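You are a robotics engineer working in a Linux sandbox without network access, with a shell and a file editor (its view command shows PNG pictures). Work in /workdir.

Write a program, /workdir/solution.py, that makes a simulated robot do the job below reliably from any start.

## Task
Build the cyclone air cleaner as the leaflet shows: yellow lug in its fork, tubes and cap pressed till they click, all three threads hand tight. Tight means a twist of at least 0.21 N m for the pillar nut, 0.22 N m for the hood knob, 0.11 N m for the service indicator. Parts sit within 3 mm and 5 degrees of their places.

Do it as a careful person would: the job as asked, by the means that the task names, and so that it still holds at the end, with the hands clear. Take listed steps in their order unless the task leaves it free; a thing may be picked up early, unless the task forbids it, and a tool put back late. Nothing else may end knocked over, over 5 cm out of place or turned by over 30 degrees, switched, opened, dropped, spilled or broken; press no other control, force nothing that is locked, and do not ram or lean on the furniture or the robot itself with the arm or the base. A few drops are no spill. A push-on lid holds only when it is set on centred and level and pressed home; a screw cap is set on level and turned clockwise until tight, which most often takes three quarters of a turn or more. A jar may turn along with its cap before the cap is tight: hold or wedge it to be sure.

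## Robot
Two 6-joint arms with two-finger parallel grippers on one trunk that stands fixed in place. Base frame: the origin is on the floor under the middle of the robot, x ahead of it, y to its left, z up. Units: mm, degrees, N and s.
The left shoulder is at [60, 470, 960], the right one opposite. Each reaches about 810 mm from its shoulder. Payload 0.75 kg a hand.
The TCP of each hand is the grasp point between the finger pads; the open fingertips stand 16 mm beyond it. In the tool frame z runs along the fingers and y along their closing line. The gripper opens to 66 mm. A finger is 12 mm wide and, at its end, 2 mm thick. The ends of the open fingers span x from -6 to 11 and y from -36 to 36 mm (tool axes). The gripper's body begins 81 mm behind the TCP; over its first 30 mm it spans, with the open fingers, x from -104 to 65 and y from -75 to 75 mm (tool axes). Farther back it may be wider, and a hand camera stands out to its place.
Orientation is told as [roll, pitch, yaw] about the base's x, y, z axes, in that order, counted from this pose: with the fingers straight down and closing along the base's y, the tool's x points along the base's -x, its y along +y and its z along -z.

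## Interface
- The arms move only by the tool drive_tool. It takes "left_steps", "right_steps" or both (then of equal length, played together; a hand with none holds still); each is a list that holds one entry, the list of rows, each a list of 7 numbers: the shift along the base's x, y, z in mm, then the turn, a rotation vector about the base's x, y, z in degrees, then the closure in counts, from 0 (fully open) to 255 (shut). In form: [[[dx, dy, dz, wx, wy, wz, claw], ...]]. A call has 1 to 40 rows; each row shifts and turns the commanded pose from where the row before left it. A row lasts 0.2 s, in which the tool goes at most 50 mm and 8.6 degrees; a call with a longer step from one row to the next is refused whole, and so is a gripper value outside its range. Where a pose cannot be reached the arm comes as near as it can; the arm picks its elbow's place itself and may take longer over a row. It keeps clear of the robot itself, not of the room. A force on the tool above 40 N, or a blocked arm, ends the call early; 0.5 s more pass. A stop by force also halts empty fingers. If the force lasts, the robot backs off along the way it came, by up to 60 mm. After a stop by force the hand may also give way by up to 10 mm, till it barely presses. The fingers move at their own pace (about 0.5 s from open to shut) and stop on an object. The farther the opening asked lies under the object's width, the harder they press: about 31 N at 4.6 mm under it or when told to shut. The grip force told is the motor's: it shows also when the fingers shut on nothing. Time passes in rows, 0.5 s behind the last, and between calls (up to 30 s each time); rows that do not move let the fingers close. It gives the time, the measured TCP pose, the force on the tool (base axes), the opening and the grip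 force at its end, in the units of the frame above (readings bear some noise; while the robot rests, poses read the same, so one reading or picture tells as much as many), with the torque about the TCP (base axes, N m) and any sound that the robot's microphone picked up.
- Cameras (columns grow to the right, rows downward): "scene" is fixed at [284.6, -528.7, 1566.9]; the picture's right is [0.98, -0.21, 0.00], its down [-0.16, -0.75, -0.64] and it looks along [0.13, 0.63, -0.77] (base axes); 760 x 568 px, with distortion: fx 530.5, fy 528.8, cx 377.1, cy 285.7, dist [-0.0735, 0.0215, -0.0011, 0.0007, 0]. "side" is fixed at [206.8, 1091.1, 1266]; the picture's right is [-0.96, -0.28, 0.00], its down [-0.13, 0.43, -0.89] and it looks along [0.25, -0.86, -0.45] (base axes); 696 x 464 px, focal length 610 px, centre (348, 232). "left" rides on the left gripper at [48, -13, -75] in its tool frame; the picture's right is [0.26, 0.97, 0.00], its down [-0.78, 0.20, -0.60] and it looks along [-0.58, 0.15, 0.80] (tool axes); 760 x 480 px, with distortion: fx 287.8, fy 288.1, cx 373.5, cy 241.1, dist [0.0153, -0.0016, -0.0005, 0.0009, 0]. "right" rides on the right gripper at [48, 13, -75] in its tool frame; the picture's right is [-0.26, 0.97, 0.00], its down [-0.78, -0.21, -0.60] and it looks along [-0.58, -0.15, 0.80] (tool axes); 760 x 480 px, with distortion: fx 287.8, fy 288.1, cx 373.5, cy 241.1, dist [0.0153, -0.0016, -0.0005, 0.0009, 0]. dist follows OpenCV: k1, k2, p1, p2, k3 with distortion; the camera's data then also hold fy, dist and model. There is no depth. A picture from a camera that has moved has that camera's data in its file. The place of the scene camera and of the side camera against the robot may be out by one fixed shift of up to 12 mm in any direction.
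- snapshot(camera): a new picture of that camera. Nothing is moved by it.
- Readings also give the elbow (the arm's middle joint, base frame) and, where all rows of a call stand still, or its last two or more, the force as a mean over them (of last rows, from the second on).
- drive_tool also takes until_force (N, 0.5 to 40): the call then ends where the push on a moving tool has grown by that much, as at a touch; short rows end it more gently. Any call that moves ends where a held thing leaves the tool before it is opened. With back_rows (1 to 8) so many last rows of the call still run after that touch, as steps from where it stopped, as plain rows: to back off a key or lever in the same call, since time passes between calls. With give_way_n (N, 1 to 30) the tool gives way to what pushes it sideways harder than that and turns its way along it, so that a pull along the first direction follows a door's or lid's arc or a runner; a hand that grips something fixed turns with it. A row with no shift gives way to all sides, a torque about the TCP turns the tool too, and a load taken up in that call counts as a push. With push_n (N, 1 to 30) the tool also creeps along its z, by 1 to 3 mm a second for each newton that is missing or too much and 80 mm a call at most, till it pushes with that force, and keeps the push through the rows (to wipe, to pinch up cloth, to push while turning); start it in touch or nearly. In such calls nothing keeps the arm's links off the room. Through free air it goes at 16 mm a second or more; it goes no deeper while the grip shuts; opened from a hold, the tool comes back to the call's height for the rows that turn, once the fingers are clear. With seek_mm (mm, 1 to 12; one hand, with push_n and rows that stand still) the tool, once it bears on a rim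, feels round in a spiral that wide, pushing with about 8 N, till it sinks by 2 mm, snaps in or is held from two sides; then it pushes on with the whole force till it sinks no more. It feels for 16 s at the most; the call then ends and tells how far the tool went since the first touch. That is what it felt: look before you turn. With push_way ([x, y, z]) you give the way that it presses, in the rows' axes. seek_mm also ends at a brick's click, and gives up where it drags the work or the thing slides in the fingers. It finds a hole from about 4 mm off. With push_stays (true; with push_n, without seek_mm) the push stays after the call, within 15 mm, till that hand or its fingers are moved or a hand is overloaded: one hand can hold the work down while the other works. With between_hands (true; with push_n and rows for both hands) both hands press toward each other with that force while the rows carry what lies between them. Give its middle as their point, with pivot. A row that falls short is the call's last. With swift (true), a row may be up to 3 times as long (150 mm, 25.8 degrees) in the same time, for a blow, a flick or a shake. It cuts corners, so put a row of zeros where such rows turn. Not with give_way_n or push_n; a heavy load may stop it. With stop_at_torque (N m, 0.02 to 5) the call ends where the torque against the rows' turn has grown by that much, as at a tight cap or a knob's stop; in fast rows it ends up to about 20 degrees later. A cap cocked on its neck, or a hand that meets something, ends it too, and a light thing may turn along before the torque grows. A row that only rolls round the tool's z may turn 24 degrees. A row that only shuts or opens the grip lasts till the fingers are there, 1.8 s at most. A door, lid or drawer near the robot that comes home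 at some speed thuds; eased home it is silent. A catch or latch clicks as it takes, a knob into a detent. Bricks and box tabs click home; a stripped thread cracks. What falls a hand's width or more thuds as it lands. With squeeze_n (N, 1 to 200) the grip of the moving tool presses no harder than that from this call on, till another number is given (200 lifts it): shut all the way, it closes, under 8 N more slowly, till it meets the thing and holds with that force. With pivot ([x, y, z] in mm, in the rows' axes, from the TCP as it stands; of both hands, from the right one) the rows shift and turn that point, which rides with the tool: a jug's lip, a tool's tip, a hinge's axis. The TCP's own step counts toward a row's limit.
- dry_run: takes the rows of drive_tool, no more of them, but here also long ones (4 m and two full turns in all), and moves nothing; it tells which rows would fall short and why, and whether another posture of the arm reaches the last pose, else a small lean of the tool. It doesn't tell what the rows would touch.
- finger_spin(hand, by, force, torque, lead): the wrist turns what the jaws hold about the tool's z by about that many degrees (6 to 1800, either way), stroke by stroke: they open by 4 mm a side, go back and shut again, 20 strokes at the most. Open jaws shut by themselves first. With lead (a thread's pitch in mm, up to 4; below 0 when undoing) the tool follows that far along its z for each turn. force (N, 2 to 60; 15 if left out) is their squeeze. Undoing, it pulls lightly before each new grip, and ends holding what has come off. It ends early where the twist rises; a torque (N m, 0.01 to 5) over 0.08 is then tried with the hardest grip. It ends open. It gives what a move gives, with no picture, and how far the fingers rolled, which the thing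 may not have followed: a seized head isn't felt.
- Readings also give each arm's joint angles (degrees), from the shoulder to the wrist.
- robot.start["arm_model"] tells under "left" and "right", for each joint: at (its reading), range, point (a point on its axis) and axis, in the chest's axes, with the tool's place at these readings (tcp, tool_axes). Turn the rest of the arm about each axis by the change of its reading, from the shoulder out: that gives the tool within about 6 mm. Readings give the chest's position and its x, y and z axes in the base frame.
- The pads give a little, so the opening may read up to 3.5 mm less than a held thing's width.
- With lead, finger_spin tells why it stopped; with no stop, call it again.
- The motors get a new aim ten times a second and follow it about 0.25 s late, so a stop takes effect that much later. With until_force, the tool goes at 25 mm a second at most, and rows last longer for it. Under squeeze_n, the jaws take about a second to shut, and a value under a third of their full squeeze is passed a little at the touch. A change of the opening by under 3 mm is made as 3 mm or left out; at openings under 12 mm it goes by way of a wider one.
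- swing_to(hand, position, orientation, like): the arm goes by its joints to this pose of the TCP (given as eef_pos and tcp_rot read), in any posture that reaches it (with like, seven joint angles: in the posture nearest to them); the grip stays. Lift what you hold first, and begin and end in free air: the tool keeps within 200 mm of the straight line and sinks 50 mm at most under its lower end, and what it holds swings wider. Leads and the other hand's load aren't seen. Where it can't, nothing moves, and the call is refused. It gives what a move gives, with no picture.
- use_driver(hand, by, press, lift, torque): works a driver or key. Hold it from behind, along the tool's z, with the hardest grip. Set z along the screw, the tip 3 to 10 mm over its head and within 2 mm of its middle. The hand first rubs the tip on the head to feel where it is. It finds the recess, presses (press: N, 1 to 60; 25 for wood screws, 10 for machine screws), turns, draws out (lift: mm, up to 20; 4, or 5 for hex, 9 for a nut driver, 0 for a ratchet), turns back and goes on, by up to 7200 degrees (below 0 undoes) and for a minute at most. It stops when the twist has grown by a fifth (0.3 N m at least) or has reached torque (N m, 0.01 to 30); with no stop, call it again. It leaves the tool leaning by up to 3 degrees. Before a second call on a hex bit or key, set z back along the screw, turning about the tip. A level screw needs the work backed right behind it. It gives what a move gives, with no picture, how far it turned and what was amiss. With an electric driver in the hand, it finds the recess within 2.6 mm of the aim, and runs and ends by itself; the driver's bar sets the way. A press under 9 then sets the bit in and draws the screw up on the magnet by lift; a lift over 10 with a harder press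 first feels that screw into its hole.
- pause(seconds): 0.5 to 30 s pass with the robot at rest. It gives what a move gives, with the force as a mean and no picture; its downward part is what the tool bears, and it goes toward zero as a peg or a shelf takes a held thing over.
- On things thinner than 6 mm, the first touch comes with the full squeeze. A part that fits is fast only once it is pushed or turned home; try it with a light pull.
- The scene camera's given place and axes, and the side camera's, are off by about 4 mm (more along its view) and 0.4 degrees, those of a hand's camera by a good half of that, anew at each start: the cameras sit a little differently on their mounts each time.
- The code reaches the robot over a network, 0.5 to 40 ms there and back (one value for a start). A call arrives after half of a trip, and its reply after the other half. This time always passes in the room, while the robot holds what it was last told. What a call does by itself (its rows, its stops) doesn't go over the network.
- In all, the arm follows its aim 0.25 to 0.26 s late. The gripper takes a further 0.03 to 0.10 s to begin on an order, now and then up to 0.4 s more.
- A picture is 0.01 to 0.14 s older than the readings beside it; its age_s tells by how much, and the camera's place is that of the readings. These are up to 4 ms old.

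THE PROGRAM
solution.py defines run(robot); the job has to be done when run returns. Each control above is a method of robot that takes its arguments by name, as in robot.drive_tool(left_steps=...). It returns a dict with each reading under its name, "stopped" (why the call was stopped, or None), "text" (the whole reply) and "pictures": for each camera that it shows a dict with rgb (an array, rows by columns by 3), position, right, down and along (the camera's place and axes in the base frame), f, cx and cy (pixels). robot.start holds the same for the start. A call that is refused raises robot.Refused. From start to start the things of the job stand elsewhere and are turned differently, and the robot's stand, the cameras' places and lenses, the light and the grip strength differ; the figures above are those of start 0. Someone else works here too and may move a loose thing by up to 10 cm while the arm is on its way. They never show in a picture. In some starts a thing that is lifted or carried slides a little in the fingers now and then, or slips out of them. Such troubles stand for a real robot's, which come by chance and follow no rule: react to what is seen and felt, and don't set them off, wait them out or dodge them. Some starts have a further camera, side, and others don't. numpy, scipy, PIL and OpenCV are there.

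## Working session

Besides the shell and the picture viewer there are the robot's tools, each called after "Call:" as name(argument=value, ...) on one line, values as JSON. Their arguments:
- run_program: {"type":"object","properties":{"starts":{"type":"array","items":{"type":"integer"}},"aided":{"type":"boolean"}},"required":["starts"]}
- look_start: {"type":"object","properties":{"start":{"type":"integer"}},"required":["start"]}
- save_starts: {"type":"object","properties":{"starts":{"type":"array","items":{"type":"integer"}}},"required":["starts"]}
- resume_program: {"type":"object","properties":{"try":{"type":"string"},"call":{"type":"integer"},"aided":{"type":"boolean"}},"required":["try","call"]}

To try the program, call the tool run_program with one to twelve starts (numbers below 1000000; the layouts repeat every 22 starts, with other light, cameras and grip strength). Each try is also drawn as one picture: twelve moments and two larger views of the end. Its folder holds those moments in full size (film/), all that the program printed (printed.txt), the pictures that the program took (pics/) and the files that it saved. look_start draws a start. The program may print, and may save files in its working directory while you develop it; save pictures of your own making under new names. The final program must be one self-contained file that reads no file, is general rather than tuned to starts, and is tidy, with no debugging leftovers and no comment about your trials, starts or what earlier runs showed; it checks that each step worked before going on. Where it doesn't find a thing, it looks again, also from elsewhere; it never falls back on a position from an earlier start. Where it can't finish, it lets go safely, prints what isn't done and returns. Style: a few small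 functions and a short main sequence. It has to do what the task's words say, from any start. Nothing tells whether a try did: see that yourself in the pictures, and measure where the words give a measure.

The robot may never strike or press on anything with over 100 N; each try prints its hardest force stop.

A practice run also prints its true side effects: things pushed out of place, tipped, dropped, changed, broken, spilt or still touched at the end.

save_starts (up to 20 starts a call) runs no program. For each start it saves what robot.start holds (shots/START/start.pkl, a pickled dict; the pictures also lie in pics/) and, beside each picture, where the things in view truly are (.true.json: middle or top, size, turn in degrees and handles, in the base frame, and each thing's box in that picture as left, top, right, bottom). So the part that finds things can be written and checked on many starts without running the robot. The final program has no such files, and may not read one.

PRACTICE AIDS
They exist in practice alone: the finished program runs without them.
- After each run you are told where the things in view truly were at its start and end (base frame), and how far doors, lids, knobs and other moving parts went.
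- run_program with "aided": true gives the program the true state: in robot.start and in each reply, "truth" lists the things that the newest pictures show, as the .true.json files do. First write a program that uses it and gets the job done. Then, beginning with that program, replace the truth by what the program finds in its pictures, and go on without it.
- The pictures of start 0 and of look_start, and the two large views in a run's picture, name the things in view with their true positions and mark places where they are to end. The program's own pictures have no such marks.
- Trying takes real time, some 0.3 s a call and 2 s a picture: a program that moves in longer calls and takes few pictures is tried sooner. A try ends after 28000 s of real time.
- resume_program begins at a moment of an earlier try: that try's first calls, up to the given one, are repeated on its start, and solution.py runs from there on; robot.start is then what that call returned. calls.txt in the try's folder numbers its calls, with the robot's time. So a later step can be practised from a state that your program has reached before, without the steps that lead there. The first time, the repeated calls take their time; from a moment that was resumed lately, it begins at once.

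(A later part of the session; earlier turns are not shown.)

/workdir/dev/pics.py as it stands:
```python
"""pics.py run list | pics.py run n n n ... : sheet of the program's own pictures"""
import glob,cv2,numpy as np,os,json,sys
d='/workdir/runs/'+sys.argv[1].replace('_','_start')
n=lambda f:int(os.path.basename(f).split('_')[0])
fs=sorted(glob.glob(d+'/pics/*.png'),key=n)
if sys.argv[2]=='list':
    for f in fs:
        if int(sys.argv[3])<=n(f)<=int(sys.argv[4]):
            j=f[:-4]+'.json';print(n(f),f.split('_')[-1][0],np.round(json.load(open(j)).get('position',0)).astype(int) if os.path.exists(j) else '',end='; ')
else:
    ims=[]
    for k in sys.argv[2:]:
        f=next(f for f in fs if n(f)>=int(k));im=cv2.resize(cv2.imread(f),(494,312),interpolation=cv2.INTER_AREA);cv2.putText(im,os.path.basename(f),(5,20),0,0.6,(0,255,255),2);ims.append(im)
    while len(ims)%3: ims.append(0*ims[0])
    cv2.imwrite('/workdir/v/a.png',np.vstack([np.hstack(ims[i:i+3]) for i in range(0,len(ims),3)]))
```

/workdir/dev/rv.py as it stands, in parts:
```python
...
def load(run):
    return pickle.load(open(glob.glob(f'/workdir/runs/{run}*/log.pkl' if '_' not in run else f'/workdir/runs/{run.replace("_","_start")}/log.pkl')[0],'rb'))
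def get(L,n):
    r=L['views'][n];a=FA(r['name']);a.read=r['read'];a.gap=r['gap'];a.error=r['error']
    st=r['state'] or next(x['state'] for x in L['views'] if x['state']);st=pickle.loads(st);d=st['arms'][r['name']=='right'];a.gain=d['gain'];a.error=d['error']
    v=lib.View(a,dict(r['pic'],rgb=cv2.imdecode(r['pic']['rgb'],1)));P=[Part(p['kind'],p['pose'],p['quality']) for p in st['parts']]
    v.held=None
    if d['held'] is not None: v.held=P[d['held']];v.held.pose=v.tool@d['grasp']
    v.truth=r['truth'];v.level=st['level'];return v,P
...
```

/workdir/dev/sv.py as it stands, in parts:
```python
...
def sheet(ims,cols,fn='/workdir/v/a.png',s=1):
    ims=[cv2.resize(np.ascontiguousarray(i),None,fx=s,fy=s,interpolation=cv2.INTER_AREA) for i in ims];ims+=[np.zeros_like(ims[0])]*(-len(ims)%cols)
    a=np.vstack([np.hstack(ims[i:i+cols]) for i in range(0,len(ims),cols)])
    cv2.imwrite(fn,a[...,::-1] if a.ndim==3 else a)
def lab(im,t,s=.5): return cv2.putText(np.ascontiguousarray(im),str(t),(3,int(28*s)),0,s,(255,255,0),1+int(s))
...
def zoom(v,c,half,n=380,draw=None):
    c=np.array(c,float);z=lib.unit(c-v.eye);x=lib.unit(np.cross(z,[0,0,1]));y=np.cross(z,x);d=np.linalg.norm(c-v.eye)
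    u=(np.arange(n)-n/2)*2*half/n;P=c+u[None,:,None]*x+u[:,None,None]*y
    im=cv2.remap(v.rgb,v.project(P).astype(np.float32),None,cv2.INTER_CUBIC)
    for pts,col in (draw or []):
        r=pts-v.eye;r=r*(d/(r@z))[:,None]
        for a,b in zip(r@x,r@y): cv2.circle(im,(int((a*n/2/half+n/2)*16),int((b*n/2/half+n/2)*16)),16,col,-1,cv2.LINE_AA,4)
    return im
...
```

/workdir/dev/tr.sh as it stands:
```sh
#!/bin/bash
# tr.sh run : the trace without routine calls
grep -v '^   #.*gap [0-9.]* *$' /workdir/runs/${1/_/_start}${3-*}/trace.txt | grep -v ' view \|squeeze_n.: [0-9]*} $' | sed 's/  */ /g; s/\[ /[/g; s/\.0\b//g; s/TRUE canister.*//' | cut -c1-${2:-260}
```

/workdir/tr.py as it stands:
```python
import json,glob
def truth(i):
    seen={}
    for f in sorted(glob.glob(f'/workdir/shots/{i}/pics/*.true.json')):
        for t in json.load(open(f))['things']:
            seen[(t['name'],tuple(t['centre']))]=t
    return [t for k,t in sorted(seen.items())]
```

View /workdir/v/a.png

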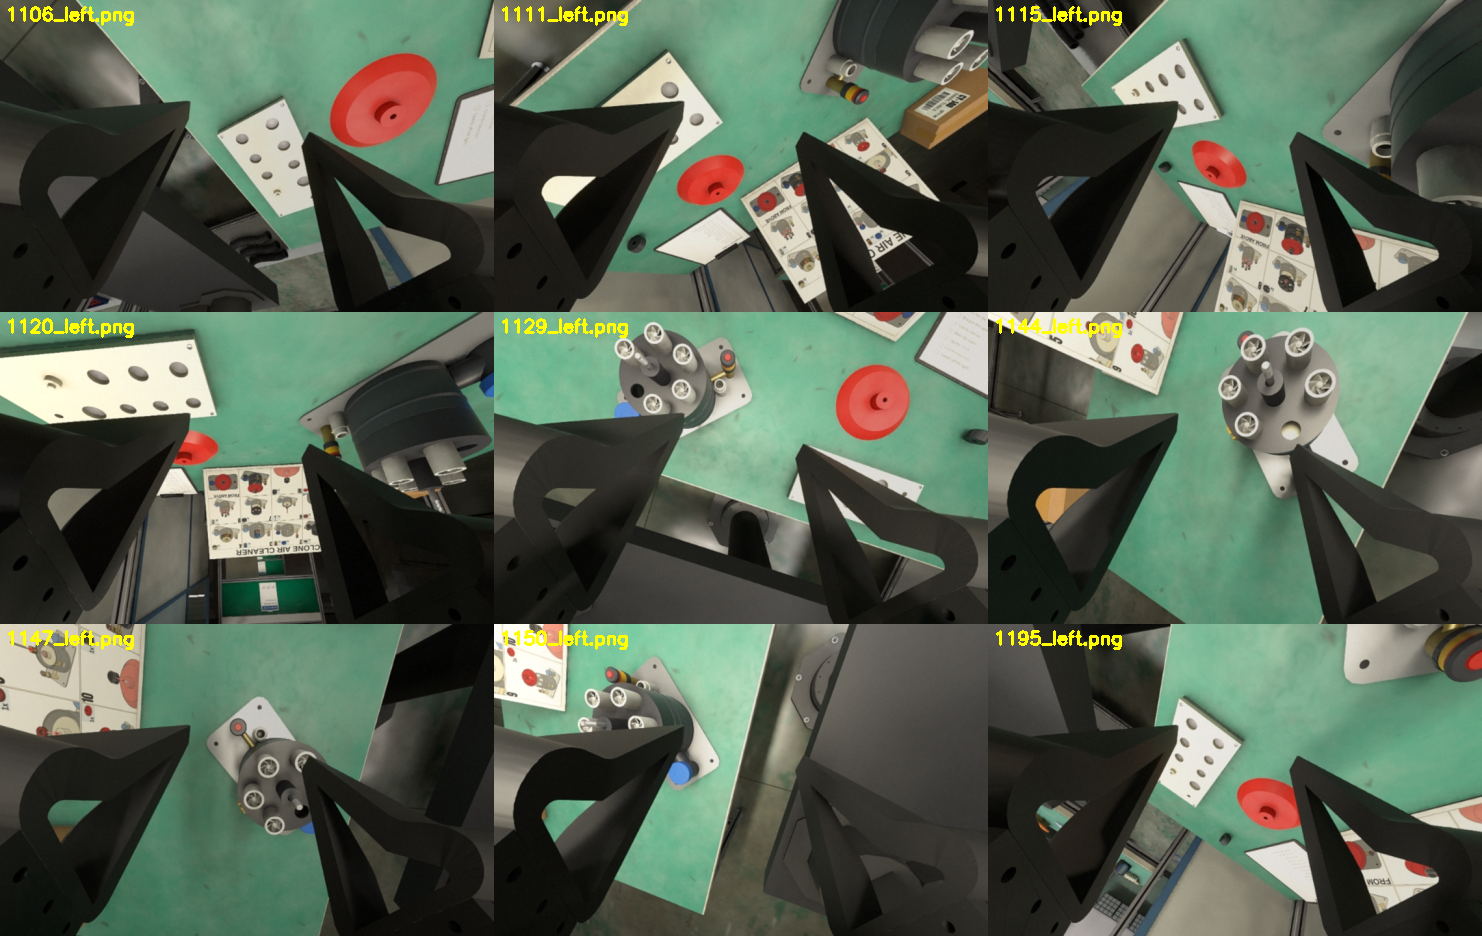

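```bash
cd /workdir/dev; export OMP_NUM_THREADS=1 OPENBLAS_NUM_THREADS=1; python pics.py 053_138 list 500 680 | cut -c1-1300; python pics.py 053_138 525 535 542 550 556 562 570 580 590; cat rv.py; sed -n '/^class View/,/^def edges/p' src/30*
```

```text
507 l [318 184 951]; 510 l [443 405 953]; 514 l [289 -55 880]; 525 l [473 314 930]; 535 l [472 314 899]; 542 l [468 313 899]; 550 l [473 314 902]; 562 l [465 311 898]; 569 l [478 314 902]; 577 l [472 312 900]; 584 l [471 313 900]; 592 l [467 312 902]; 600 l [474 314 900]; 609 l [465 311 901]; 618 l [477 314 901]; 627 l [471 313 901]; 637 l [473 313 901]; 652 l [466 313 901]; 669 l [462 310 900]; 678 l [483 313 902]; 
"""rv.py run n[:kind[:half]] ... : show logged views (whole, or zoomed on a part with its believed outline)"""
from sv import *
def load(run):
    return pickle.load(open(glob.glob(f'/workdir/runs/{run}*/log.pkl' if '_' not in run else f'/workdir/runs/{run.replace("_","_start")}/log.pkl')[0],'rb'))
def get(L,n):
    r=L['views'][n];a=FA(r['name']);a.read=r['read'];a.gap=r['gap'];a.error=r['error']
    st=r['state'] or next(x['state'] for x in L['views'] if x['state']);st=pickle.loads(st);d=st['arms'][r['name']=='right'];a.gain=d['gain'];a.error=d['error']
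    v=lib.View(a,dict(r['pic'],rgb=cv2.imdecode(r['pic']['rgb'],1)));P=[Part(p['kind'],p['pose'],p['quality']) for p in st['parts']]
    v.held=None
    if d['held'] is not None: v.held=P[d['held']];v.held.pose=v.tool@d['grasp']
    v.truth=r['truth'];v.level=st['level'];return v,P
if __name__=='__main__':
    L=load(sys.argv[1]);ims=[]
    for a in sys.argv[2:]:
        n,*k=a.split(':');v,P=get(L,int(n))
        if not k: ims.append(lab(v.rgb.copy(),a));continue
        p=min([p for p in P if p.kind.startswith(k[0].rstrip('-'))],key=lambda p:norm(p.middle-apply(v.tool,[0,0,30])[0]));h=float(k[1]) if k[1:] else p.size*1.5
        ims.append(lab(zoom(v,p.middle,h) if k[0].endswith('-') else show(p,v,[o for o in P if o is not p],h),a))
    if any(i.shape!=ims[0].shape for i in ims): ims=[cv2.resize(i,(570,360)) if i.shape[1]>500 else cv2.copyMakeBorder(cv2.resize(i,(360,360)),0,0,0,210,0) for i in ims]
    sheet(ims,min(len(ims),2 if ims[0].shape[1]>500 else 3))
class View:
    """A picture from a hand camera, white-balanced on the bench's green."""

    def __init__(self, arm, picture):
        self.arm, self.read, self.gap = arm, arm.read, arm.gap
        self.rgb = np.asarray(picture["rgb"], np.uint8)
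        self.focal = np.array([picture["f"], picture.get("fy", picture["f"])])
        self.centre = np.array([picture["cx"], picture["cy"]])
        self.lens = np.array(picture.get("dist", np.zeros(5)), float)
        self.locate()
        self.fingers = np.zeros(self.rgb.shape[:2] + (2,), np.uint8)
        for k, side in enumerate((-1, 1)):
            corners = np.vstack([grid(row[1:3], side * (row[3:] + self.gap / 2), row[:1]) for row in FINGER[:3]])
            outline = cv2.convexHull(self.project(apply(self.tool, corners)).astype(np.int32))
            mask = cv2.fillConvexPoly(np.zeros(self.rgb.shape[:2], np.uint8), outline, 1)
            self.fingers[..., k] = cv2.dilate(mask, np.ones((7, 7)))
        self.free = 1 - self.fingers.max(-1)
        seen = self.rgb[::4, ::4][self.free[::4, ::4] > 0]
        bench = seen[(seen[:, 1] > 1.15 * seen[:, 0]) & (seen[:, 1] > 1.03 * seen[:, 2]) & (seen[:, 1] > 80)]
        if len(bench) > 1500:
            arm.gain = [109, 165, 140] / np.median(bench, 0)
        self.gain, self.smooth = arm.gain, cv2.GaussianBlur(self.rgb, (0, 0), 0.7)

    def colours(self, rgb):
        white = ramp(rgb.min(-1, keepdims=True).astype(np.float32), 215, 245)
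        index = np.minimum(rgb * (white + (1 - white) * self.gain.astype(np.float32)), 255).astype(np.uint8) >> 2
        return COLOURS[index[..., 0], index[..., 1], index[..., 2]]

    def shows(self, points):
        """Which points are in the picture and not behind a finger."""
        pixels = self.project(points)
        sideways = ((points - self.tool[:3, 3]) @ self.tool[:3, 1])[..., None] * [-1, 1]
        behind = np.maximum(sideways, MOUNTS[self.arm.name][1] * np.array([-1, 1]) - 8) > self.gap / 2 + 2
        hidden = (behind & (sample(self.fingers, pixels) > 0)).any(-1)
        return ((pixels > 6) & (pixels < np.array(self.rgb.shape[1::-1]) - 7)).all(-1) & ~hidden

    def locate(self):
        self.tool = forward(self.arm.side, self.read + self.arm.offset)
        self.pose = self.tool @ self.arm.mount
        self.eye = self.pose[:3, 3]

    def sensitivity(self):
        """Shift and turn of this camera for a unit of each joint offset and mount error of both arms."""
        joints = jacobian(self.arm.side, self.read + self.arm.offset)
        joints[:3] += np.radians(np.cross(joints[3:].T, self.eye - self.tool[:3, 3])).T
        own = np.c_[joints, np.kron(np.eye(2), self.tool[:3, :3])]
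        return np.c_[own * (self.arm.side < 0), own * (self.arm.side > 0)]

    def project(self, points):
        x, y, z = np.moveaxis((points - self.eye) @ self.pose[:3, :3], -1, 0)
        z = np.maximum(z, 0.4 * np.hypot(x, y) + 1e-6)
        x, y, (k1, k2, p1, p2, k3) = x / z, y / z, self.lens
        r = x * x + y * y
        scale = 1 + r * (k1 + r * (k2 + r * k3)) + 2 * (p1 * y + p2 * x)
        scale = np.where(r < 3, scale, 1)
        return np.stack([x * scale + p2 * r, y * scale + p1 * r], -1) * self.focal + self.centre

    def rays(self, pixels):
        """Sight lines in the camera's own frame."""
        matrix = np.vstack([np.c_[np.diag(self.focal), self.centre], UP])
        flat = cv2.undistortPoints(np.array(pixels, float).reshape(-1, 1, 2), matrix, self.lens)[:, 0]
        return unit(np.c_[flat, np.ones(len(flat))])


def sample(image, pixels):
    """The image's values at pixel positions of any array shape; zero outside."""
    flat = pixels.reshape(-1, 2).astype(np.float32)
    rows = np.resize(flat, (len(flat) // 1024 + 1, 1024, 2))
    values = cv2.remap(image, rows, None, cv2.INTER_LINEAR).reshape((-1,) + image.shape[2:])
    return values[:len(flat)].reshape(pixels.shape[:-1] + image.shape[2:])


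def edges(view, part, others, reach):
```

View /workdir/v/a.png

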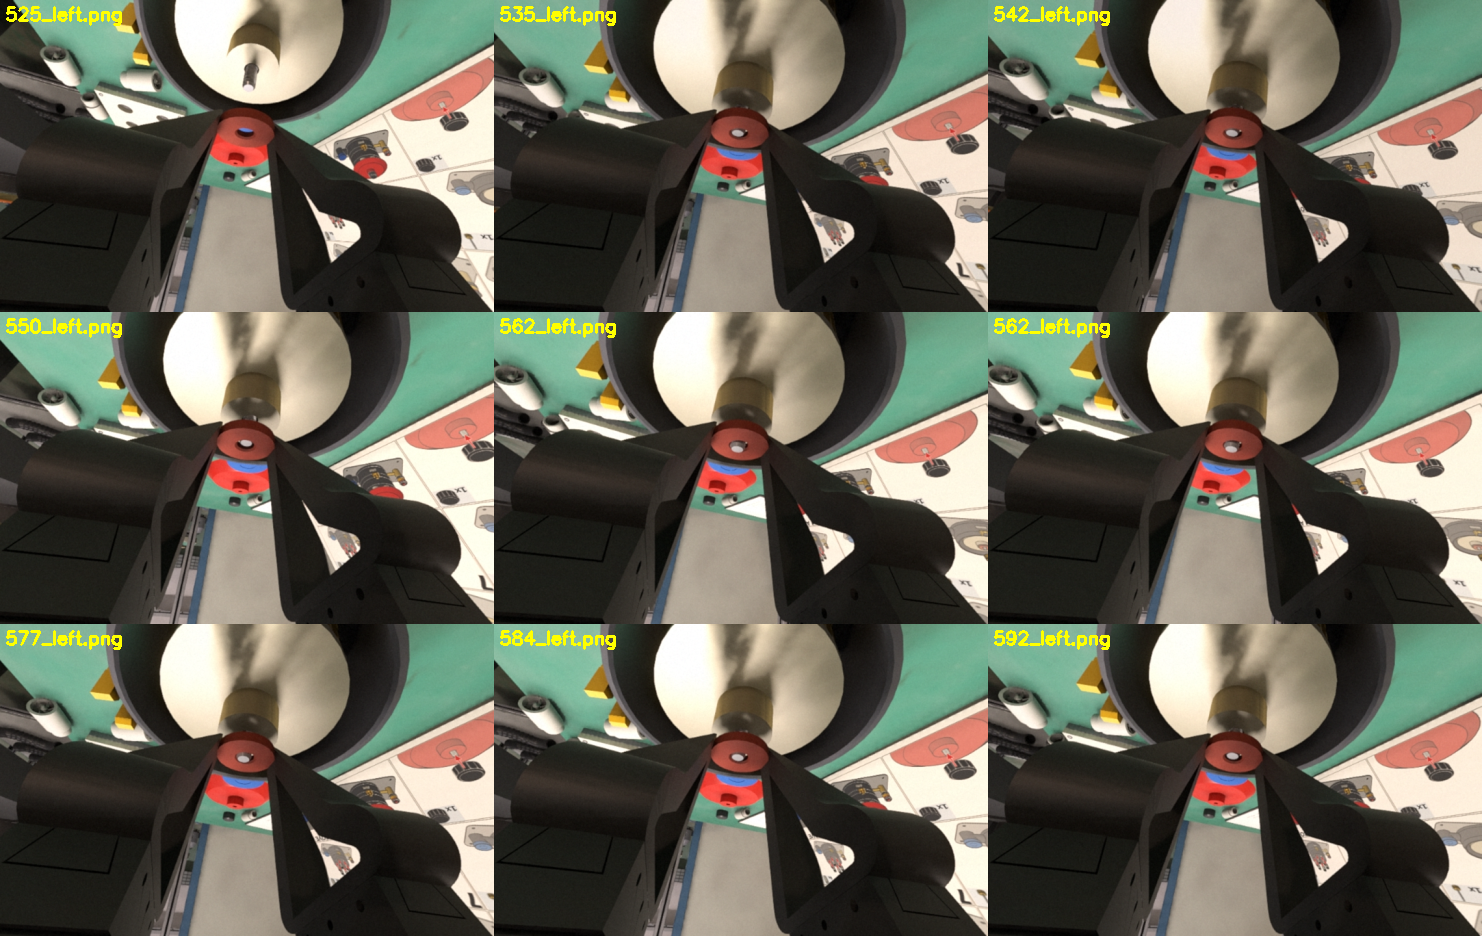

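```bash
cd /workdir/dev; export OMP_NUM_THREADS=1 OPENBLAS_NUM_THREADS=1; python pics.py 053_138 list 660 790 | cut -c1-1300; python pics.py 053_138 637 652 669 678 684 692 712 722 728; for d in /workdir/runs/0{4[5-9],5[0-4]}_start*; do [ -f $d/trace.txt ] && { n=$(basename $d | sed 's/_start/_/'); echo -n "$n: "; ./tr.sh $n | sed -n '/STEP washer/,/STEP nut/p' | grep lowered | sed 's/ lowered \[[^ ]* [^ ]* \([^ ]*\).*wanted \([^ ]*\) \[[^ ]* [^ ]* \([^] ]*\).*/\1(\3)/' | tr '\n' ' '; echo; }; done | awk 'NF>2'
```

```text
669 l [462 310 900]; 678 l [483 313 902]; 687 l [469 314 903]; 697 l [474 316 897]; 703 l [372 339 940]; 706 l [330 214 933]; 709 l [331 212 934]; 712 l [386 360 930]; 715 l [ 456  199 1026]; 718 l [ 568  268 1017]; 721 l [ 429  213 1132]; 724 l [ 399  427 1057]; 727 l [243 200 996]; 730 l [ 516  348 1129]; 734 l [ 282  732 1012]; 737 l [ 438  190 1176]; 740 l [ 282  564 1150]; 743 l [ 464  510 1134]; 746 l [ 182  604 1207]; 749 l [ 218  206 1146]; 752 l [ 444  406 1106]; 755 l [ 560  272 1137]; 758 l [ 237  290 1157]; 761 l [ 536  554 1188]; 765 r [ 505 -462 1164]; 768 r [ 523 -130 1082]; 771 r [ 360 -429 1087]; 775 r [ 407 -424 1004]; 778 r [ 408 -328 1195]; 781 r [ 199 -367 1205]; 784 r [ 409 -155 1153]; 787 r [ 195 -208 1129]; 790 r [ 456 -372 1105]; 
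045_2: /workdir/runs/045_start2/trace.txt:14.2(11.1) /workdir/runs/045_start2/trace.txt:-0.7(7.6) /workdir/runs/045_start21/trace.txt:-4.8(9.6) 
047_25: 10.7(6.7) 0.2(7.1) 
048_30: 14.7(8.2) 12.8(8.4) -4.8(8.9) 
049_50: 15.8(7.2) 1.9(15.3) 
049_53: 14.1(8.2) 4.1(9.1) 3.2(14.5) 
050_62: 13.1(7.1) 0.4(10.9) 
050_64: 14.6(9.6) 13.6(11.8) 4.8(9.1) 4.4(9.) 4.7(7.8) 4.4(11.) 4.3(8.) 4.3(8.5) 4.(9.9) 4.6(7.3) 4.3(8.4) 4.(11.2) 4.2(7.6) 5.(11.2) 10.(8.3) 15.(11.4) 4.8(11.8) 4.9(8.7) 7.9(7.2) 11.5(10.) -2.9(13.8) 
052_118: 7.4(10.) 6.1(11.6) 6.2(8.1) 9.3(7.7) 9.(10.3) 9.3(7.) 9.2(9.4) 9.4(9.5) 9.2(9.8) 9.6(9.6) 12.4(7.3) 10.3(8.6) 9.6(9.2) 16.7(10.5) 7.2(12.1) 9.2(7.4) 13.7(9.8) 2.4(4.4) 14.(10.7) 1.1(13.6) 
052_119: 4.9(14.4) 8.(8.8) 7.6(8.6) 7.3(14.1) 8.4(6.7) 15.5(11.6) 7.1(14.4) 6.8(14.8) 7.4(9.7) 7.(10.8) 15.1(12.4) 15.1(9.4) 16.4(9.6) 7.(10.4) 11.2(8.8) 16.3(7.6) 9.5(7.2) 15.6(10.4) 9.9(9.5) 14.6(9.1) 11.8(7.2) 10.3(13.7) 9.3(15.1) 9.3(11.6) 9.1(8.8) 9.2(11.9) 9.(6.8) 9.3(8.6) 8.5(14.1) 9.2(8.6) 8.7(12.1) 10.2(11.2) 7.8(14.1) 8.6(10.7) 9.3(11.) 9.1(9.4) 14.5(7.8) 6.1(11.3) 11.6(9.5) 5.6(12.2) 13.5(6.6) -1.4(14.6) 
```

View /workdir/v/a.png

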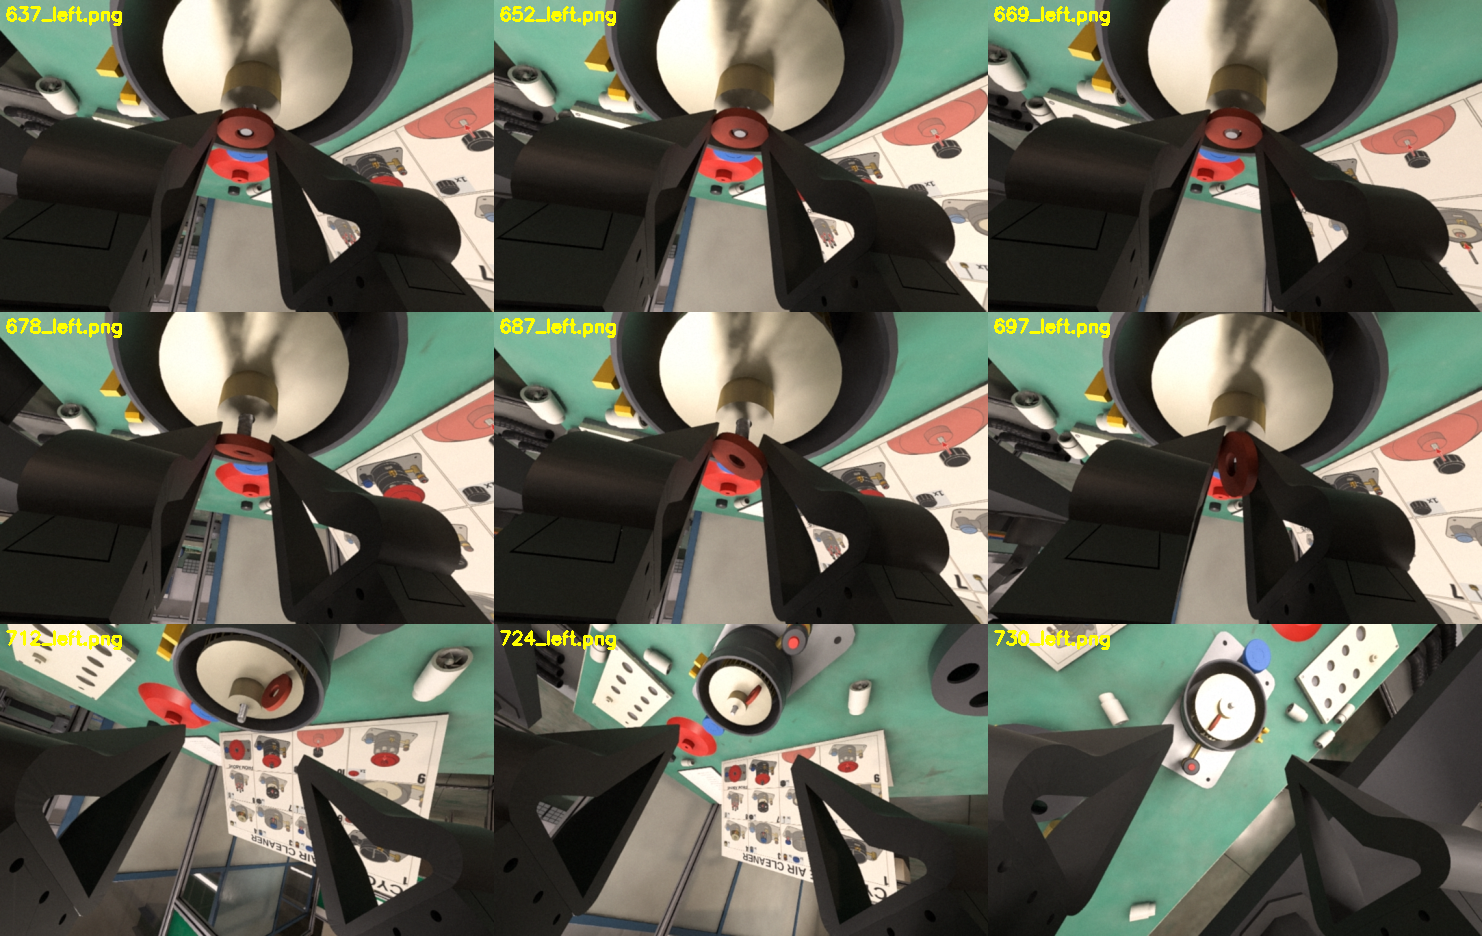

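```bash
cd /workdir/dev; for n in 052_118 052_119 050_64 049_53; do echo == $n; ./tr.sh $n 400 | sed -n '/STEP washer/,/STEP nut/p' | grep -E "lowered|in hand|TROUBLE|SEATED|FETCH|follow" | sed 's/in hand q \([0-9.]*\) .*\] washer.*TRUE washer/   q\1 TRUE/; s/yaw [-0-9]* //' | cut -c1-110 | awk '{if ($1=="lowered") printf "%s",$0; else print}' | head -24; done; grep -h "TRUE main\|TRUE nut" /workdir/runs/052_start118/trace.txt | tail -1 | sed 's/.*TRUE/TRUE/'
```

```text
== 052_118
FETCH washer [406.6 -212.6 763.2] tilt 0 q 0.76 cost inf lean 0
   q0.34 TRUE [342, 104, 789] tilt 1
FETCH washer [341.2 96.3 744. ] tilt 0.1 yaw -30.1 q 0.76 cost 4.2 lean 10
   q0.43 TRUE [512, 259, 890] tilt 0
 follow canister q 0.54 [0.1 0.1 -0. ]
 lowered [0.7 -0.9 7.4 -0.1 -0.5 -0.2] wanted 2 [-0.6 -0.1 10. ] 27.6   q0.15 TRUE [509, 258, 851] tilt 29
 lowered [1.6 -1.2 6.1 -0.3 -0.4 -0.2] wanted 1 [1.8 -1.2 11.6] 27.6   q0.15 TRUE [508, 258, 849] tilt 28
 lowered [1.7 -0.2 6.2 -0.1 -0.2 -0.1] wanted 4 [3.7 -3.1 8.1] 27.6   q0.13 TRUE [508, 258, 850] tilt 28
 lowered [-0.1 -0.9 9.3 -0.2 -0.2 -0.1] wanted 4 [-4. 1.4 7.7] 27.6   q0.20 TRUE [508, 259, 849] tilt 28
 lowered [-0.3 1.5 9. 0.2 0. 0. ] wanted 7 [0.8 0. 10.3] 27.6   q0.21 TRUE [508, 258, 850] tilt 28
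 lowered [-1.5 0.3 9.3 0.1 0.3 -0.2] wanted 7 [-1.1 0.8 7. ] 27.6   q0.22 TRUE [508, 258, 851] tilt 29
 follow canister q 0.51 [0. -0. 0.]
 lowered [-0.1 0.3 9.2 -0.1 -0.2 -0.2] wanted 7 [2.1 -0.6 9.4] 27.6   q0.23 TRUE [507, 258, 849] tilt 28
 lowered [0.4 0.1 9.4 -0.1 -0.1 0.1] wanted 7 [0.2 -0.5 9.5] 27.6   q0.23 TRUE [507, 258, 849] tilt 29
 lowered [0.8 0.5 9.2 -0. -0.4 0.1] wanted 3 [-5.5 3.2 9.8] 27.6   q0.23 TRUE [507, 258, 849] tilt 28
 lowered [-0.6 -1. 9.6 -0.3 -0.2 -0. ] wanted 7 [3. -0.5 9.6] 27.6   q0.22 TRUE [507, 258, 850] tilt 28
 lowered [1.1 -0.8 12.4 -0.2 -0.4 0. ] wanted 8 [-1.8 1.5 7.3] 27.6   q0.18 TRUE [510, 255, 854] tilt 32
 lowered [-0.1 -0.3 10.3 -0.3 -0.1 0. ] wanted 6 [-4.2 2.5 8.6] 27.6   q0.14 TRUE [510, 257, 854] tilt 35
 lowered [2.6 1.6 9.6 -0. -0.6 0.4] wanted 4 [-0.6 2.6 9.2] 27.6   q0.14 TRUE [507, 258, 852] tilt 37
 lowered [2.3 -1.2 16.7 -0.3 -0.4 0.3] wanted 12 [0.7 0.3 10.5] 27.6   q0.14 TRUE [506, 259, 859] tilt 37
 lowered [-0. -1.5 7.2 -0.2 -0.1 -0.1] wanted 3 [-2.9 0.6 12.1] 27.6   q0.12 TRUE [508, 258, 851] tilt 38
 lowered [0.9 -1.4 9.2 -0.3 -0.2 0.1] wanted 5 [0.6 1.9 7.4] 27.6   q0.07 TRUE [510, 254, 857] tilt 45
 lowered [1.3 -0.8 13.7 0.1 -0.2 0. ] wanted 11 [0.5 0.2 9.8] 27.6   q0.14 TRUE [504, 257, 862] tilt 30
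 lowered [3.2 -1.7 2.4 -0.4 -0.9 0.1] wanted -4 [5.7 -2.8 4.4] 27.6 follow canister q 0.43 [-1.8 0.6 0.2]
== 052_119
FETCH washer [329. -154.1 768.3] tilt 0.9 q 0.63 cost 4.5 lean 38
   q0.44 TRUE [504, 346, 890] tilt 3
 follow canister q 0.50 [-1.2 -0.3 -0.1]
 lowered [1.3 -0.9 4.9 0.2 -0.7 -0.6] wanted -2 [1.8 -2.2 14.4] 27.7   q0.06 TRUE [502, 345, 852] tilt 32
 lowered [0.4 1.1 8. 0.3 -0.1 -0.1] wanted 3 [-5.7 1.6 8.8] 27.4   q0.15 TRUE [501, 345, 852] tilt 32
 lowered [1.3 1.5 7.6 0. -0.4 -0. ] wanted 2 [-3.1 0.7 8.6] 27.4   q0.16 TRUE [502, 345, 852] tilt 32
 lowered [-0.2 -0.1 7.3 0.4 -0.3 -0.4] wanted 2 [2.5 -3.6 14.1] 27.7   q0.16 TRUE [501, 345, 852] tilt 32
 lowered [0.4 3.1 8.4 0.4 0. 0.1] wanted 5 [-3.9 3.9 6.7] 27.4   q0.17 TRUE [503, 345, 852] tilt 31
 lowered [-0.4 0.3 15.5 0.5 -0.2 -0.4] wanted 10 [-2.5 0. 11.6] 27.4   q0.16 TRUE [504, 343, 859] tilt 31
 follow canister q 0.46 [0.1 0. 0. ]
 lowered [-0.1 1.6 7.1 1. -0.4 0.1] wanted 2 [-0.6 -0.2 14.4] 27.7   q0.16 TRUE [504, 345, 852] tilt 30
 lowered [0.2 1. 6.8 0.4 -0.2 0. ] wanted 1 [-0.6 -0.4 14.8] 27.7   q0.16 TRUE [502, 344, 851] tilt 30
 lowered [0.8 1.8 7.4 0.2 -0.3 0.1] wanted 5 [1.4 -1.1 9.7] 27.4   q0.16 TRUE [503, 345, 850] tilt 30
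 lowered [-0.4 0.1 7. 0.2 0.1 -0.1] wanted 1 [-6.4 1.8 10.8] 27.4   q0.15 TRUE [503, 345, 850] tilt 30
 lowered [0.9 1.7 15.1 0.4 -0.3 0.3] wanted 9 [-4. 5.2 12.4] 27.4   q0.16 TRUE [505, 342, 861] tilt 30
 lowered [0.2 1.1 15.1 0.3 -0.3 -0.1] wanted 9 [-0.7 0.7 9.4] 27.4   q0.15 TRUE [507, 343, 863] tilt 30
 lowered [0.7 -0.7 16.4 0.2 -0.2 -0.1] wanted 13 [-0.4 -2.5 9.6] 27.4   q0.16 TRUE [503, 339, 861] tilt 29
 lowered [1.3 -0.5 7. 0.1 -0.6 -0.2] wanted 2 [4.9 -1.8 10.4] 27.4   q0.17 TRUE [503, 344, 851] tilt 30
 lowered [-1.6 0.8 11.2 0.1 0.3 -0. ] wanted 9 [-4. 0.7 8.8] 27.4   q0.15 TRUE [505, 345, 856] tilt 30
 lowered [-0.5 0.5 16.3 0.2 0.2 -0.1] wanted 13 [-4.4 1.1 7.6] 27.4   q0.17 TRUE [505, 341, 861] tilt 29
 lowered [2.1 1.9 9.5 0.4 -0.7 -0.2] wanted 6 [5.9 0.1 7.2] 27.4   q0.16 TRUE [502, 344, 854] tilt 29
 lowered [-0.2 0.1 15.6 0.4 -0.3 -0.3] wanted 11 [-1.1 0.6 10.4] 27.4   q0.16 TRUE [506, 343, 861] tilt 28
 lowered [0. 0.1 9.9 0.2 0.1 -0.2] wanted 6 [-12. 4.4 9.5] 27.4   q0.17 TRUE [504, 346, 856] tilt 29
 lowered [0.7 0.8 14.6 0.5 -0.4 -0.4] wanted 12 [0. 0.8 9.1] 27.4   q0.08 TRUE [503, 339, 860] tilt 19
== 050_64
FETCH washer [337. -155. 771.6] tilt 1.2 q 0.61 cost 4.3 lean 30
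   q0.42 TRUE [489, 234, 890] tilt 0
 follow canister q 0.57 [-0.1 0.4 0.1]
 lowered [0.8 -0.8 14.6 0.2 -0.3 -0.2] wanted 10 [-4.7 1.6 9.6] 27.5   q0.40 TRUE [489, 234, 856] tilt 0
 lowered [1. -0.6 13.6 0.1 -0.2 -0.1] wanted 9 [-6.8 3.7 11.8] 27.5   q0.43 TRUE [487, 234, 856] tilt 0
 lowered [1.2 -0.8 4.8 0. -0.3 -0.1] wanted -0 [-3.5 1.7 9.1] 27.5   q0.50 TRUE [487, 234, 848] tilt 0
 lowered [0.3 -1.4 4.4 -0.1 -0.1 -0.3] wanted 3 [-2.9 0.9 9. ] 27.5   q0.50 TRUE [487, 235, 845] tilt 0
 lowered [0.6 0.9 4.7 0.2 -0.2 -0.1] wanted 2 [-3.4 1.2 7.8] 27.5   q0.46 TRUE [487, 235, 847] tilt 0
 lowered [-0.8 -0.7 4.4 0.1 -0. 0.1] wanted 3 [-7.6 1.8 11. ] 27.5   q0.50 TRUE [487, 234, 846] tilt 1
 follow canister q 0.49 [-0. -0. 0.]
 lowered [-0.1 0.3 4.3 0.2 -0.1 -0.2] wanted 2 [-4. 3. 8.] 27.5   q0.52 TRUE [487, 234, 848] tilt 1
 lowered [0.9 -0.6 4.3 0. -0.2 -0.2] wanted 2 [-1.8 0.2 8.5] 27.5   q0.51 TRUE [486, 235, 847] tilt 0
 lowered [0.7 -0.1 4. 0.2 -0.3 -0.1] wanted 2 [-2.9 1.4 9.9] 27.5   q0.48 TRUE [486, 235, 848] tilt 0
 lowered [0.2 -0.7 4.6 0. -0.2 -0.2] wanted 2 [-3.2 0.3 7.3] 27.5   q0.49 TRUE [486, 235, 849] tilt 1
 lowered [0.4 0.7 4.3 -0. 0.1 -0.1] wanted 3 [-3.3 1.3 8.4] 27.5   q0.51 TRUE [486, 234, 846] tilt 1
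 lowered [-0.8 -0.5 4. 0.1 -0.2 0.1] wanted 2 [-6.1 2.1 11.2] 27.5   q0.49 TRUE [487, 235, 845] tilt 1
 lowered [1.3 1.6 4.2 0.1 -0.1 0.2] wanted 2 [-1.3 2.2 7.6] 27.5   q0.50 TRUE [487, 234, 846] tilt 1
 lowered [0.9 -1.3 5. -0.1 -0.3 -0.4] wanted 2 [-1.2 -0.5 11.2] 27.5   q0.51 TRUE [485, 235, 849] tilt 1
 lowered [-1.7 -2. 10. -0.2 0.1 -0.1] wanted 7 [-8.6 1.2 8.3] 27.5   q0.50 TRUE [486, 235, 855] tilt 1
 lowered [3.1 1.9 15. -0.3 -0.5 0.1] wanted 12 [-1. -0.4 11.4] 27.5   q0.42 TRUE [492, 235, 858] tilt 1
 lowered [2.7 0.6 4.8 0.1 -0.4 0.1] wanted 1 [-0.9 2.2 11.8] 27.5   q0.53 TRUE [485, 235, 849] tilt 0
 lowered [0.2 0.7 4.9 0. -0.1 -0.2] wanted 3 [-4.8 3.2 8.7] 27.7   q0.11 TRUE [489, 236, 855] tilt 42
 lowered [3.4 -0.6 7.9 -0.3 -0.9 -0.1] wanted 3 [6.8 -2.6 7.2] 27.5   q0.11 TRUE [487, 238, 856] tilt 42
 lowered [3.4 -1.4 11.5 -0. -1. -0.3] wanted 6 [0.4 0. 10. ] 27.6   q0.09 TRUE [488, 229, 862] tilt 42
== 049_53
FETCH washer [328.5 -153.7 768.5] tilt 0.6 yaw 2.9 q 0.60 cost 4.1 lean 30
   q0.49 TRUE [503, 344, 877] tilt 0
 follow canister q 0.52 [0.4 0.1 0.2]
 lowered [0.4 -0.4 14.1 -0.4 0.1 0.2] wanted 10 [-3.6 0.6 8.2] 28.9   q0.20 TRUE [500, 344, 855] tilt 12
 lowered [0.7 0.4 4.1 0. -0.1 0. ] wanted 0 [-6.6 3.5 9.1] 28.3   q0.18 TRUE [500, 345, 845] tilt 10
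 lowered [1.2 0.5 3.2 -0.4 -0.3 0.3] wanted -2 [-6.4 4. 14.5] 28.2 follow canister q 0.52 [-0.4 -0.3 -0.1]
SEATED? washer [500. 340. 834.6] tilt 0 yaw -166.4 q 0.66 [0.1 0.2 -0.2 -0. -0. -0. ] TRUE washer [500, 344, 8
TRUE nut [504.0, 260.0, 890.0] yaw -72.0 tilt 0
```

```bash
cd /workdir/dev; export OMP_NUM_THREADS=1 OPENBLAS_NUM_THREADS=1; grep -nE "view|SEARCH|hover|in hand" /workdir/runs/054_start138/trace.txt | sed -n '24,56p' | cut -c1-40 | tr '\n' ';'; sed -n '/^def edges/,$p' src/30*
```

```text
83:in hand q 0.32 0.33 [-0.   0.2 -0.1 -;93:   #91 view 22;105:   #103 view 23;107:   #106 view 24;114:   #110 view 25;115:  hover q 0.67 [ 1.1  0.3 -0.7] TRUE;127:   #121 view 26;128:in hand q 0.61 0.61 [-0.6 -0.   0.1 ;138:   #130 view 27;139:  hover q 0.63 [-0.1 -0.6 -1.9] TRUE;154:   #144 view 28;156:   #147 view 29;160:   #150 view 30;163:   #154 view 31;165:   #157 view 32;167:   #160 view 33;172:   #163 view 34;174:   #166 view 35;177:   #170 view 36;179:   #173 view 37;180:SEARCH cap [444.9 121.8 751. ] tilt ;184:   #177 view 38;185:  hover q 0.70 [0.1 0.4 0.6] TRUE ca;195:   #187 view 39;196:in hand q 0.58 0.59 [-1.   0.4 -0.1 ;205:   #195 view 40;206:in hand q 0.63 0.63 [ 0.1  0.1 -0.1 ;215:   #204 view 41;216:in hand q 0.65 0.64 [ 0.  -0.  -0.  ;223:   #211 view 42;224:in hand q 0.62 0.62 [ 0.   0.  -0.1 ;231:   #218 view 43;232:in hand q 0.67 0.67 [ 0.  -0.  -0.1 ;def edges(view, part, others, reach):
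    """Look for the part's outline up to `reach` mm from where it is expected.

    Gives the visible outline points, their normals in pixels per mm, the pixels to the best edge along each normal,
    how convincing that edge is, and how convincing it could be.
    """
    points, tangents = part.outline(view.eye)
    keep = view.shows(points)
    points, tangents = points[keep], tangents[keep]
    far, rays = norm(points - view.eye, axis=1), unit(points - view.eye)
    keep = cast([part, *others], view.eye, rays)[0] > far - 1.5
    points, normals = points[keep], unit(np.cross(rays, tangents))[keep]
    pixels = view.project(points)
    across = view.project(points + normals) - pixels
    scale = norm(across, axis=1, keepdims=True)
    a, b = (cast([part, *others], view.eye, unit(points + side * normals / scale - view.eye))[1] for side in (-1.5, 1.5))
    span = int(np.clip(reach * view.focal[0] / norm(part.middle - view.eye), 2, 24))
    steps = np.arange(-span - 2, span + 3)
    rgb = sample(view.smooth, pixels[:, None] + steps[:, None] * (across / scale)[:, None]).astype(np.float32)
    slope = norm(rgb[:, 2:] - rgb[:, :-2], axis=-1)
    before, here, after = slope[:, :-2], slope[:, 1:-1], slope[:, 2:]
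    n, like = np.arange(len(points)), view.colours(rgb)
    like_a, like_b = like[n, :, a], like[n, :, b]
    neutral = np.isin([a, b], (PALE, DARK, BEIGE, GREY, PLEATS, HOLE)).all(0)
    plain = (a == b) | neutral
    change = (like_a - like_b)[:, :-4] - (like_a - like_b)[:, 4:]
    own = np.where((a != GREEN)[:, None], like_a[:, :-4], like_b[:, 4:])
    fitting = np.where(plain[:, None], 0.1 + 0.4 * np.maximum(like_a[:, :-4], like_b[:, 4:]),
                       0.1 + 0.3 * own + 0.6 * np.clip(change / 1.6, 0, 1) * (0.3 + 0.7 * own))
    merit = fitting * here ** 2 / (here ** 2 + 200) * ((here >= before) & (here > after))
    best = (merit * np.exp(-0.5 * (steps[2:-2] / span) ** 2)).argmax(1)
    offset = best - span + ((after - before) / (2 * np.maximum(2 * here - before - after, 1e-3)))[n, best].clip(-1, 1)
    return points, normals * scale, offset, merit[n, best], np.where(plain, 0.5, 1)


def leverage(points, normals, centre):
    """Pixels by which outline points move for a shift and a turn about the centre."""
    return np.c_[normals, np.radians(np.cross(points - centre, normals))]


def solve(slopes, offsets, weights, stiffness, drift, soft):
    """Robust least-squares step, held back by a prior of this stiffness from which the unknowns have drifted."""
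    step = np.zeros(slopes.shape[1])
    for scale in (4, 2, 1.4, 1, 1, 1):
        pull = slopes.T * weights / (1 + ((offsets - slopes @ step) / (scale * soft)) ** 2) ** 2
        step = np.linalg.solve(pull @ slopes + stiffness, pull @ offsets - stiffness @ drift)
    return step


def shows_other_end(view, knob):
    """Whether the knob's dark bore is seen where its top should be, or is missing where its underside should be."""
    facing = unit(view.eye - knob.middle) @ knob.pose[:3, 2]
    rings = apply(knob.pose @ SPINS, grid((2, 4, 6, 10, 11, 12), [0], [knob.height * (facing > 0)]))
    middle, rim = np.split(sample(view.smooth, view.project(rings)).mean(-1), 2, axis=1)
    bored = np.percentile(middle, 15) < 0.52 * np.percentile(rim, 25)
    global RATIO; RATIO = np.percentile(middle, 15) / (0.1 + np.percentile(rim, 25))  # DEV
    return abs(facing) > 0.3 and view.shows(rings).all() and bored == (facing > 0)


def fit(guess, views, others=(), spread=(30, 30, 1, 1, 1, 30), axes=np.eye(3), reaches=(8, 5, 3, 1.5, 1)):
    """Move a part till its outline lies on the pictures' edges; `spread` tells how far off it may be in these axes."""
    part = Part(guess.kind, guess.pose)
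    frame = np.kron(np.eye(2), axes)
    stiffness, drift = frame / np.square(spread) @ frame.T, np.zeros(6)
    for reach in reaches:
        points, normals, offsets, merit, best = map(np.concatenate, zip(*(edges(v, part, others, reach) for v in views)))
        if len(points) < 12:
            return Part(guess.kind, guess.pose)
        slopes = leverage(points, normals, part.middle)
        soft = np.maximum(0.4 * reach * norm(normals, axis=1), 1.2)
        step = solve(slopes, offsets, merit, stiffness, drift, soft)
        part.pose, drift = shift(part.middle) @ twist(step) @ shift(-part.middle) @ part.pose, drift + step
        part.quality = (merit * np.exp(-((offsets - slopes @ step) / soft) ** 2)).sum() / (best.sum() + 10 * len(views))
    if part.kind == "knob":
        part.quality *= 1 - 0.6 * np.mean([shows_other_end(view, part) for view in views])
    return part
```

```bash
cd /workdir/dev; export OMP_NUM_THREADS=1 OPENBLAS_NUM_THREADS=1; python - <<'E'
from rv import *
L=load('054_138'); ims=[]
for n in (25,26,27,34,35,36,37,38,39):
    v,P=get(L,n); t=[x for x in v.truth if x['name'].endswith('cap')]
    c=np.array(t[0]['centre'],float) if t else [p for p in P if p.kind=='cap'][0].middle
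    ims.append(lab(zoom(v,c,40),str(n)))
sheet(ims,5)
E
grep -n "def sheet" -A5 sv.py
```

```text
10:def sheet(ims,cols,fn='/workdir/v/a.png',s=1):
11-    ims=[cv2.resize(np.ascontiguousarray(i),None,fx=s,fy=s,interpolation=cv2.INTER_AREA) for i in ims];ims+=[np.zeros_like(ims[0])]*(-len(ims)%cols)
12-    a=np.vstack([np.hstack(ims[i:i+cols]) for i in range(0,len(ims),cols)])
13-    cv2.imwrite(fn,a[...,::-1] if a.ndim==3 else a)
14-def lab(im,t,s=.5): return cv2.putText(np.ascontiguousarray(im),str(t),(3,int(28*s)),0,s,(255,255,0),1+int(s))
15-import lib
```

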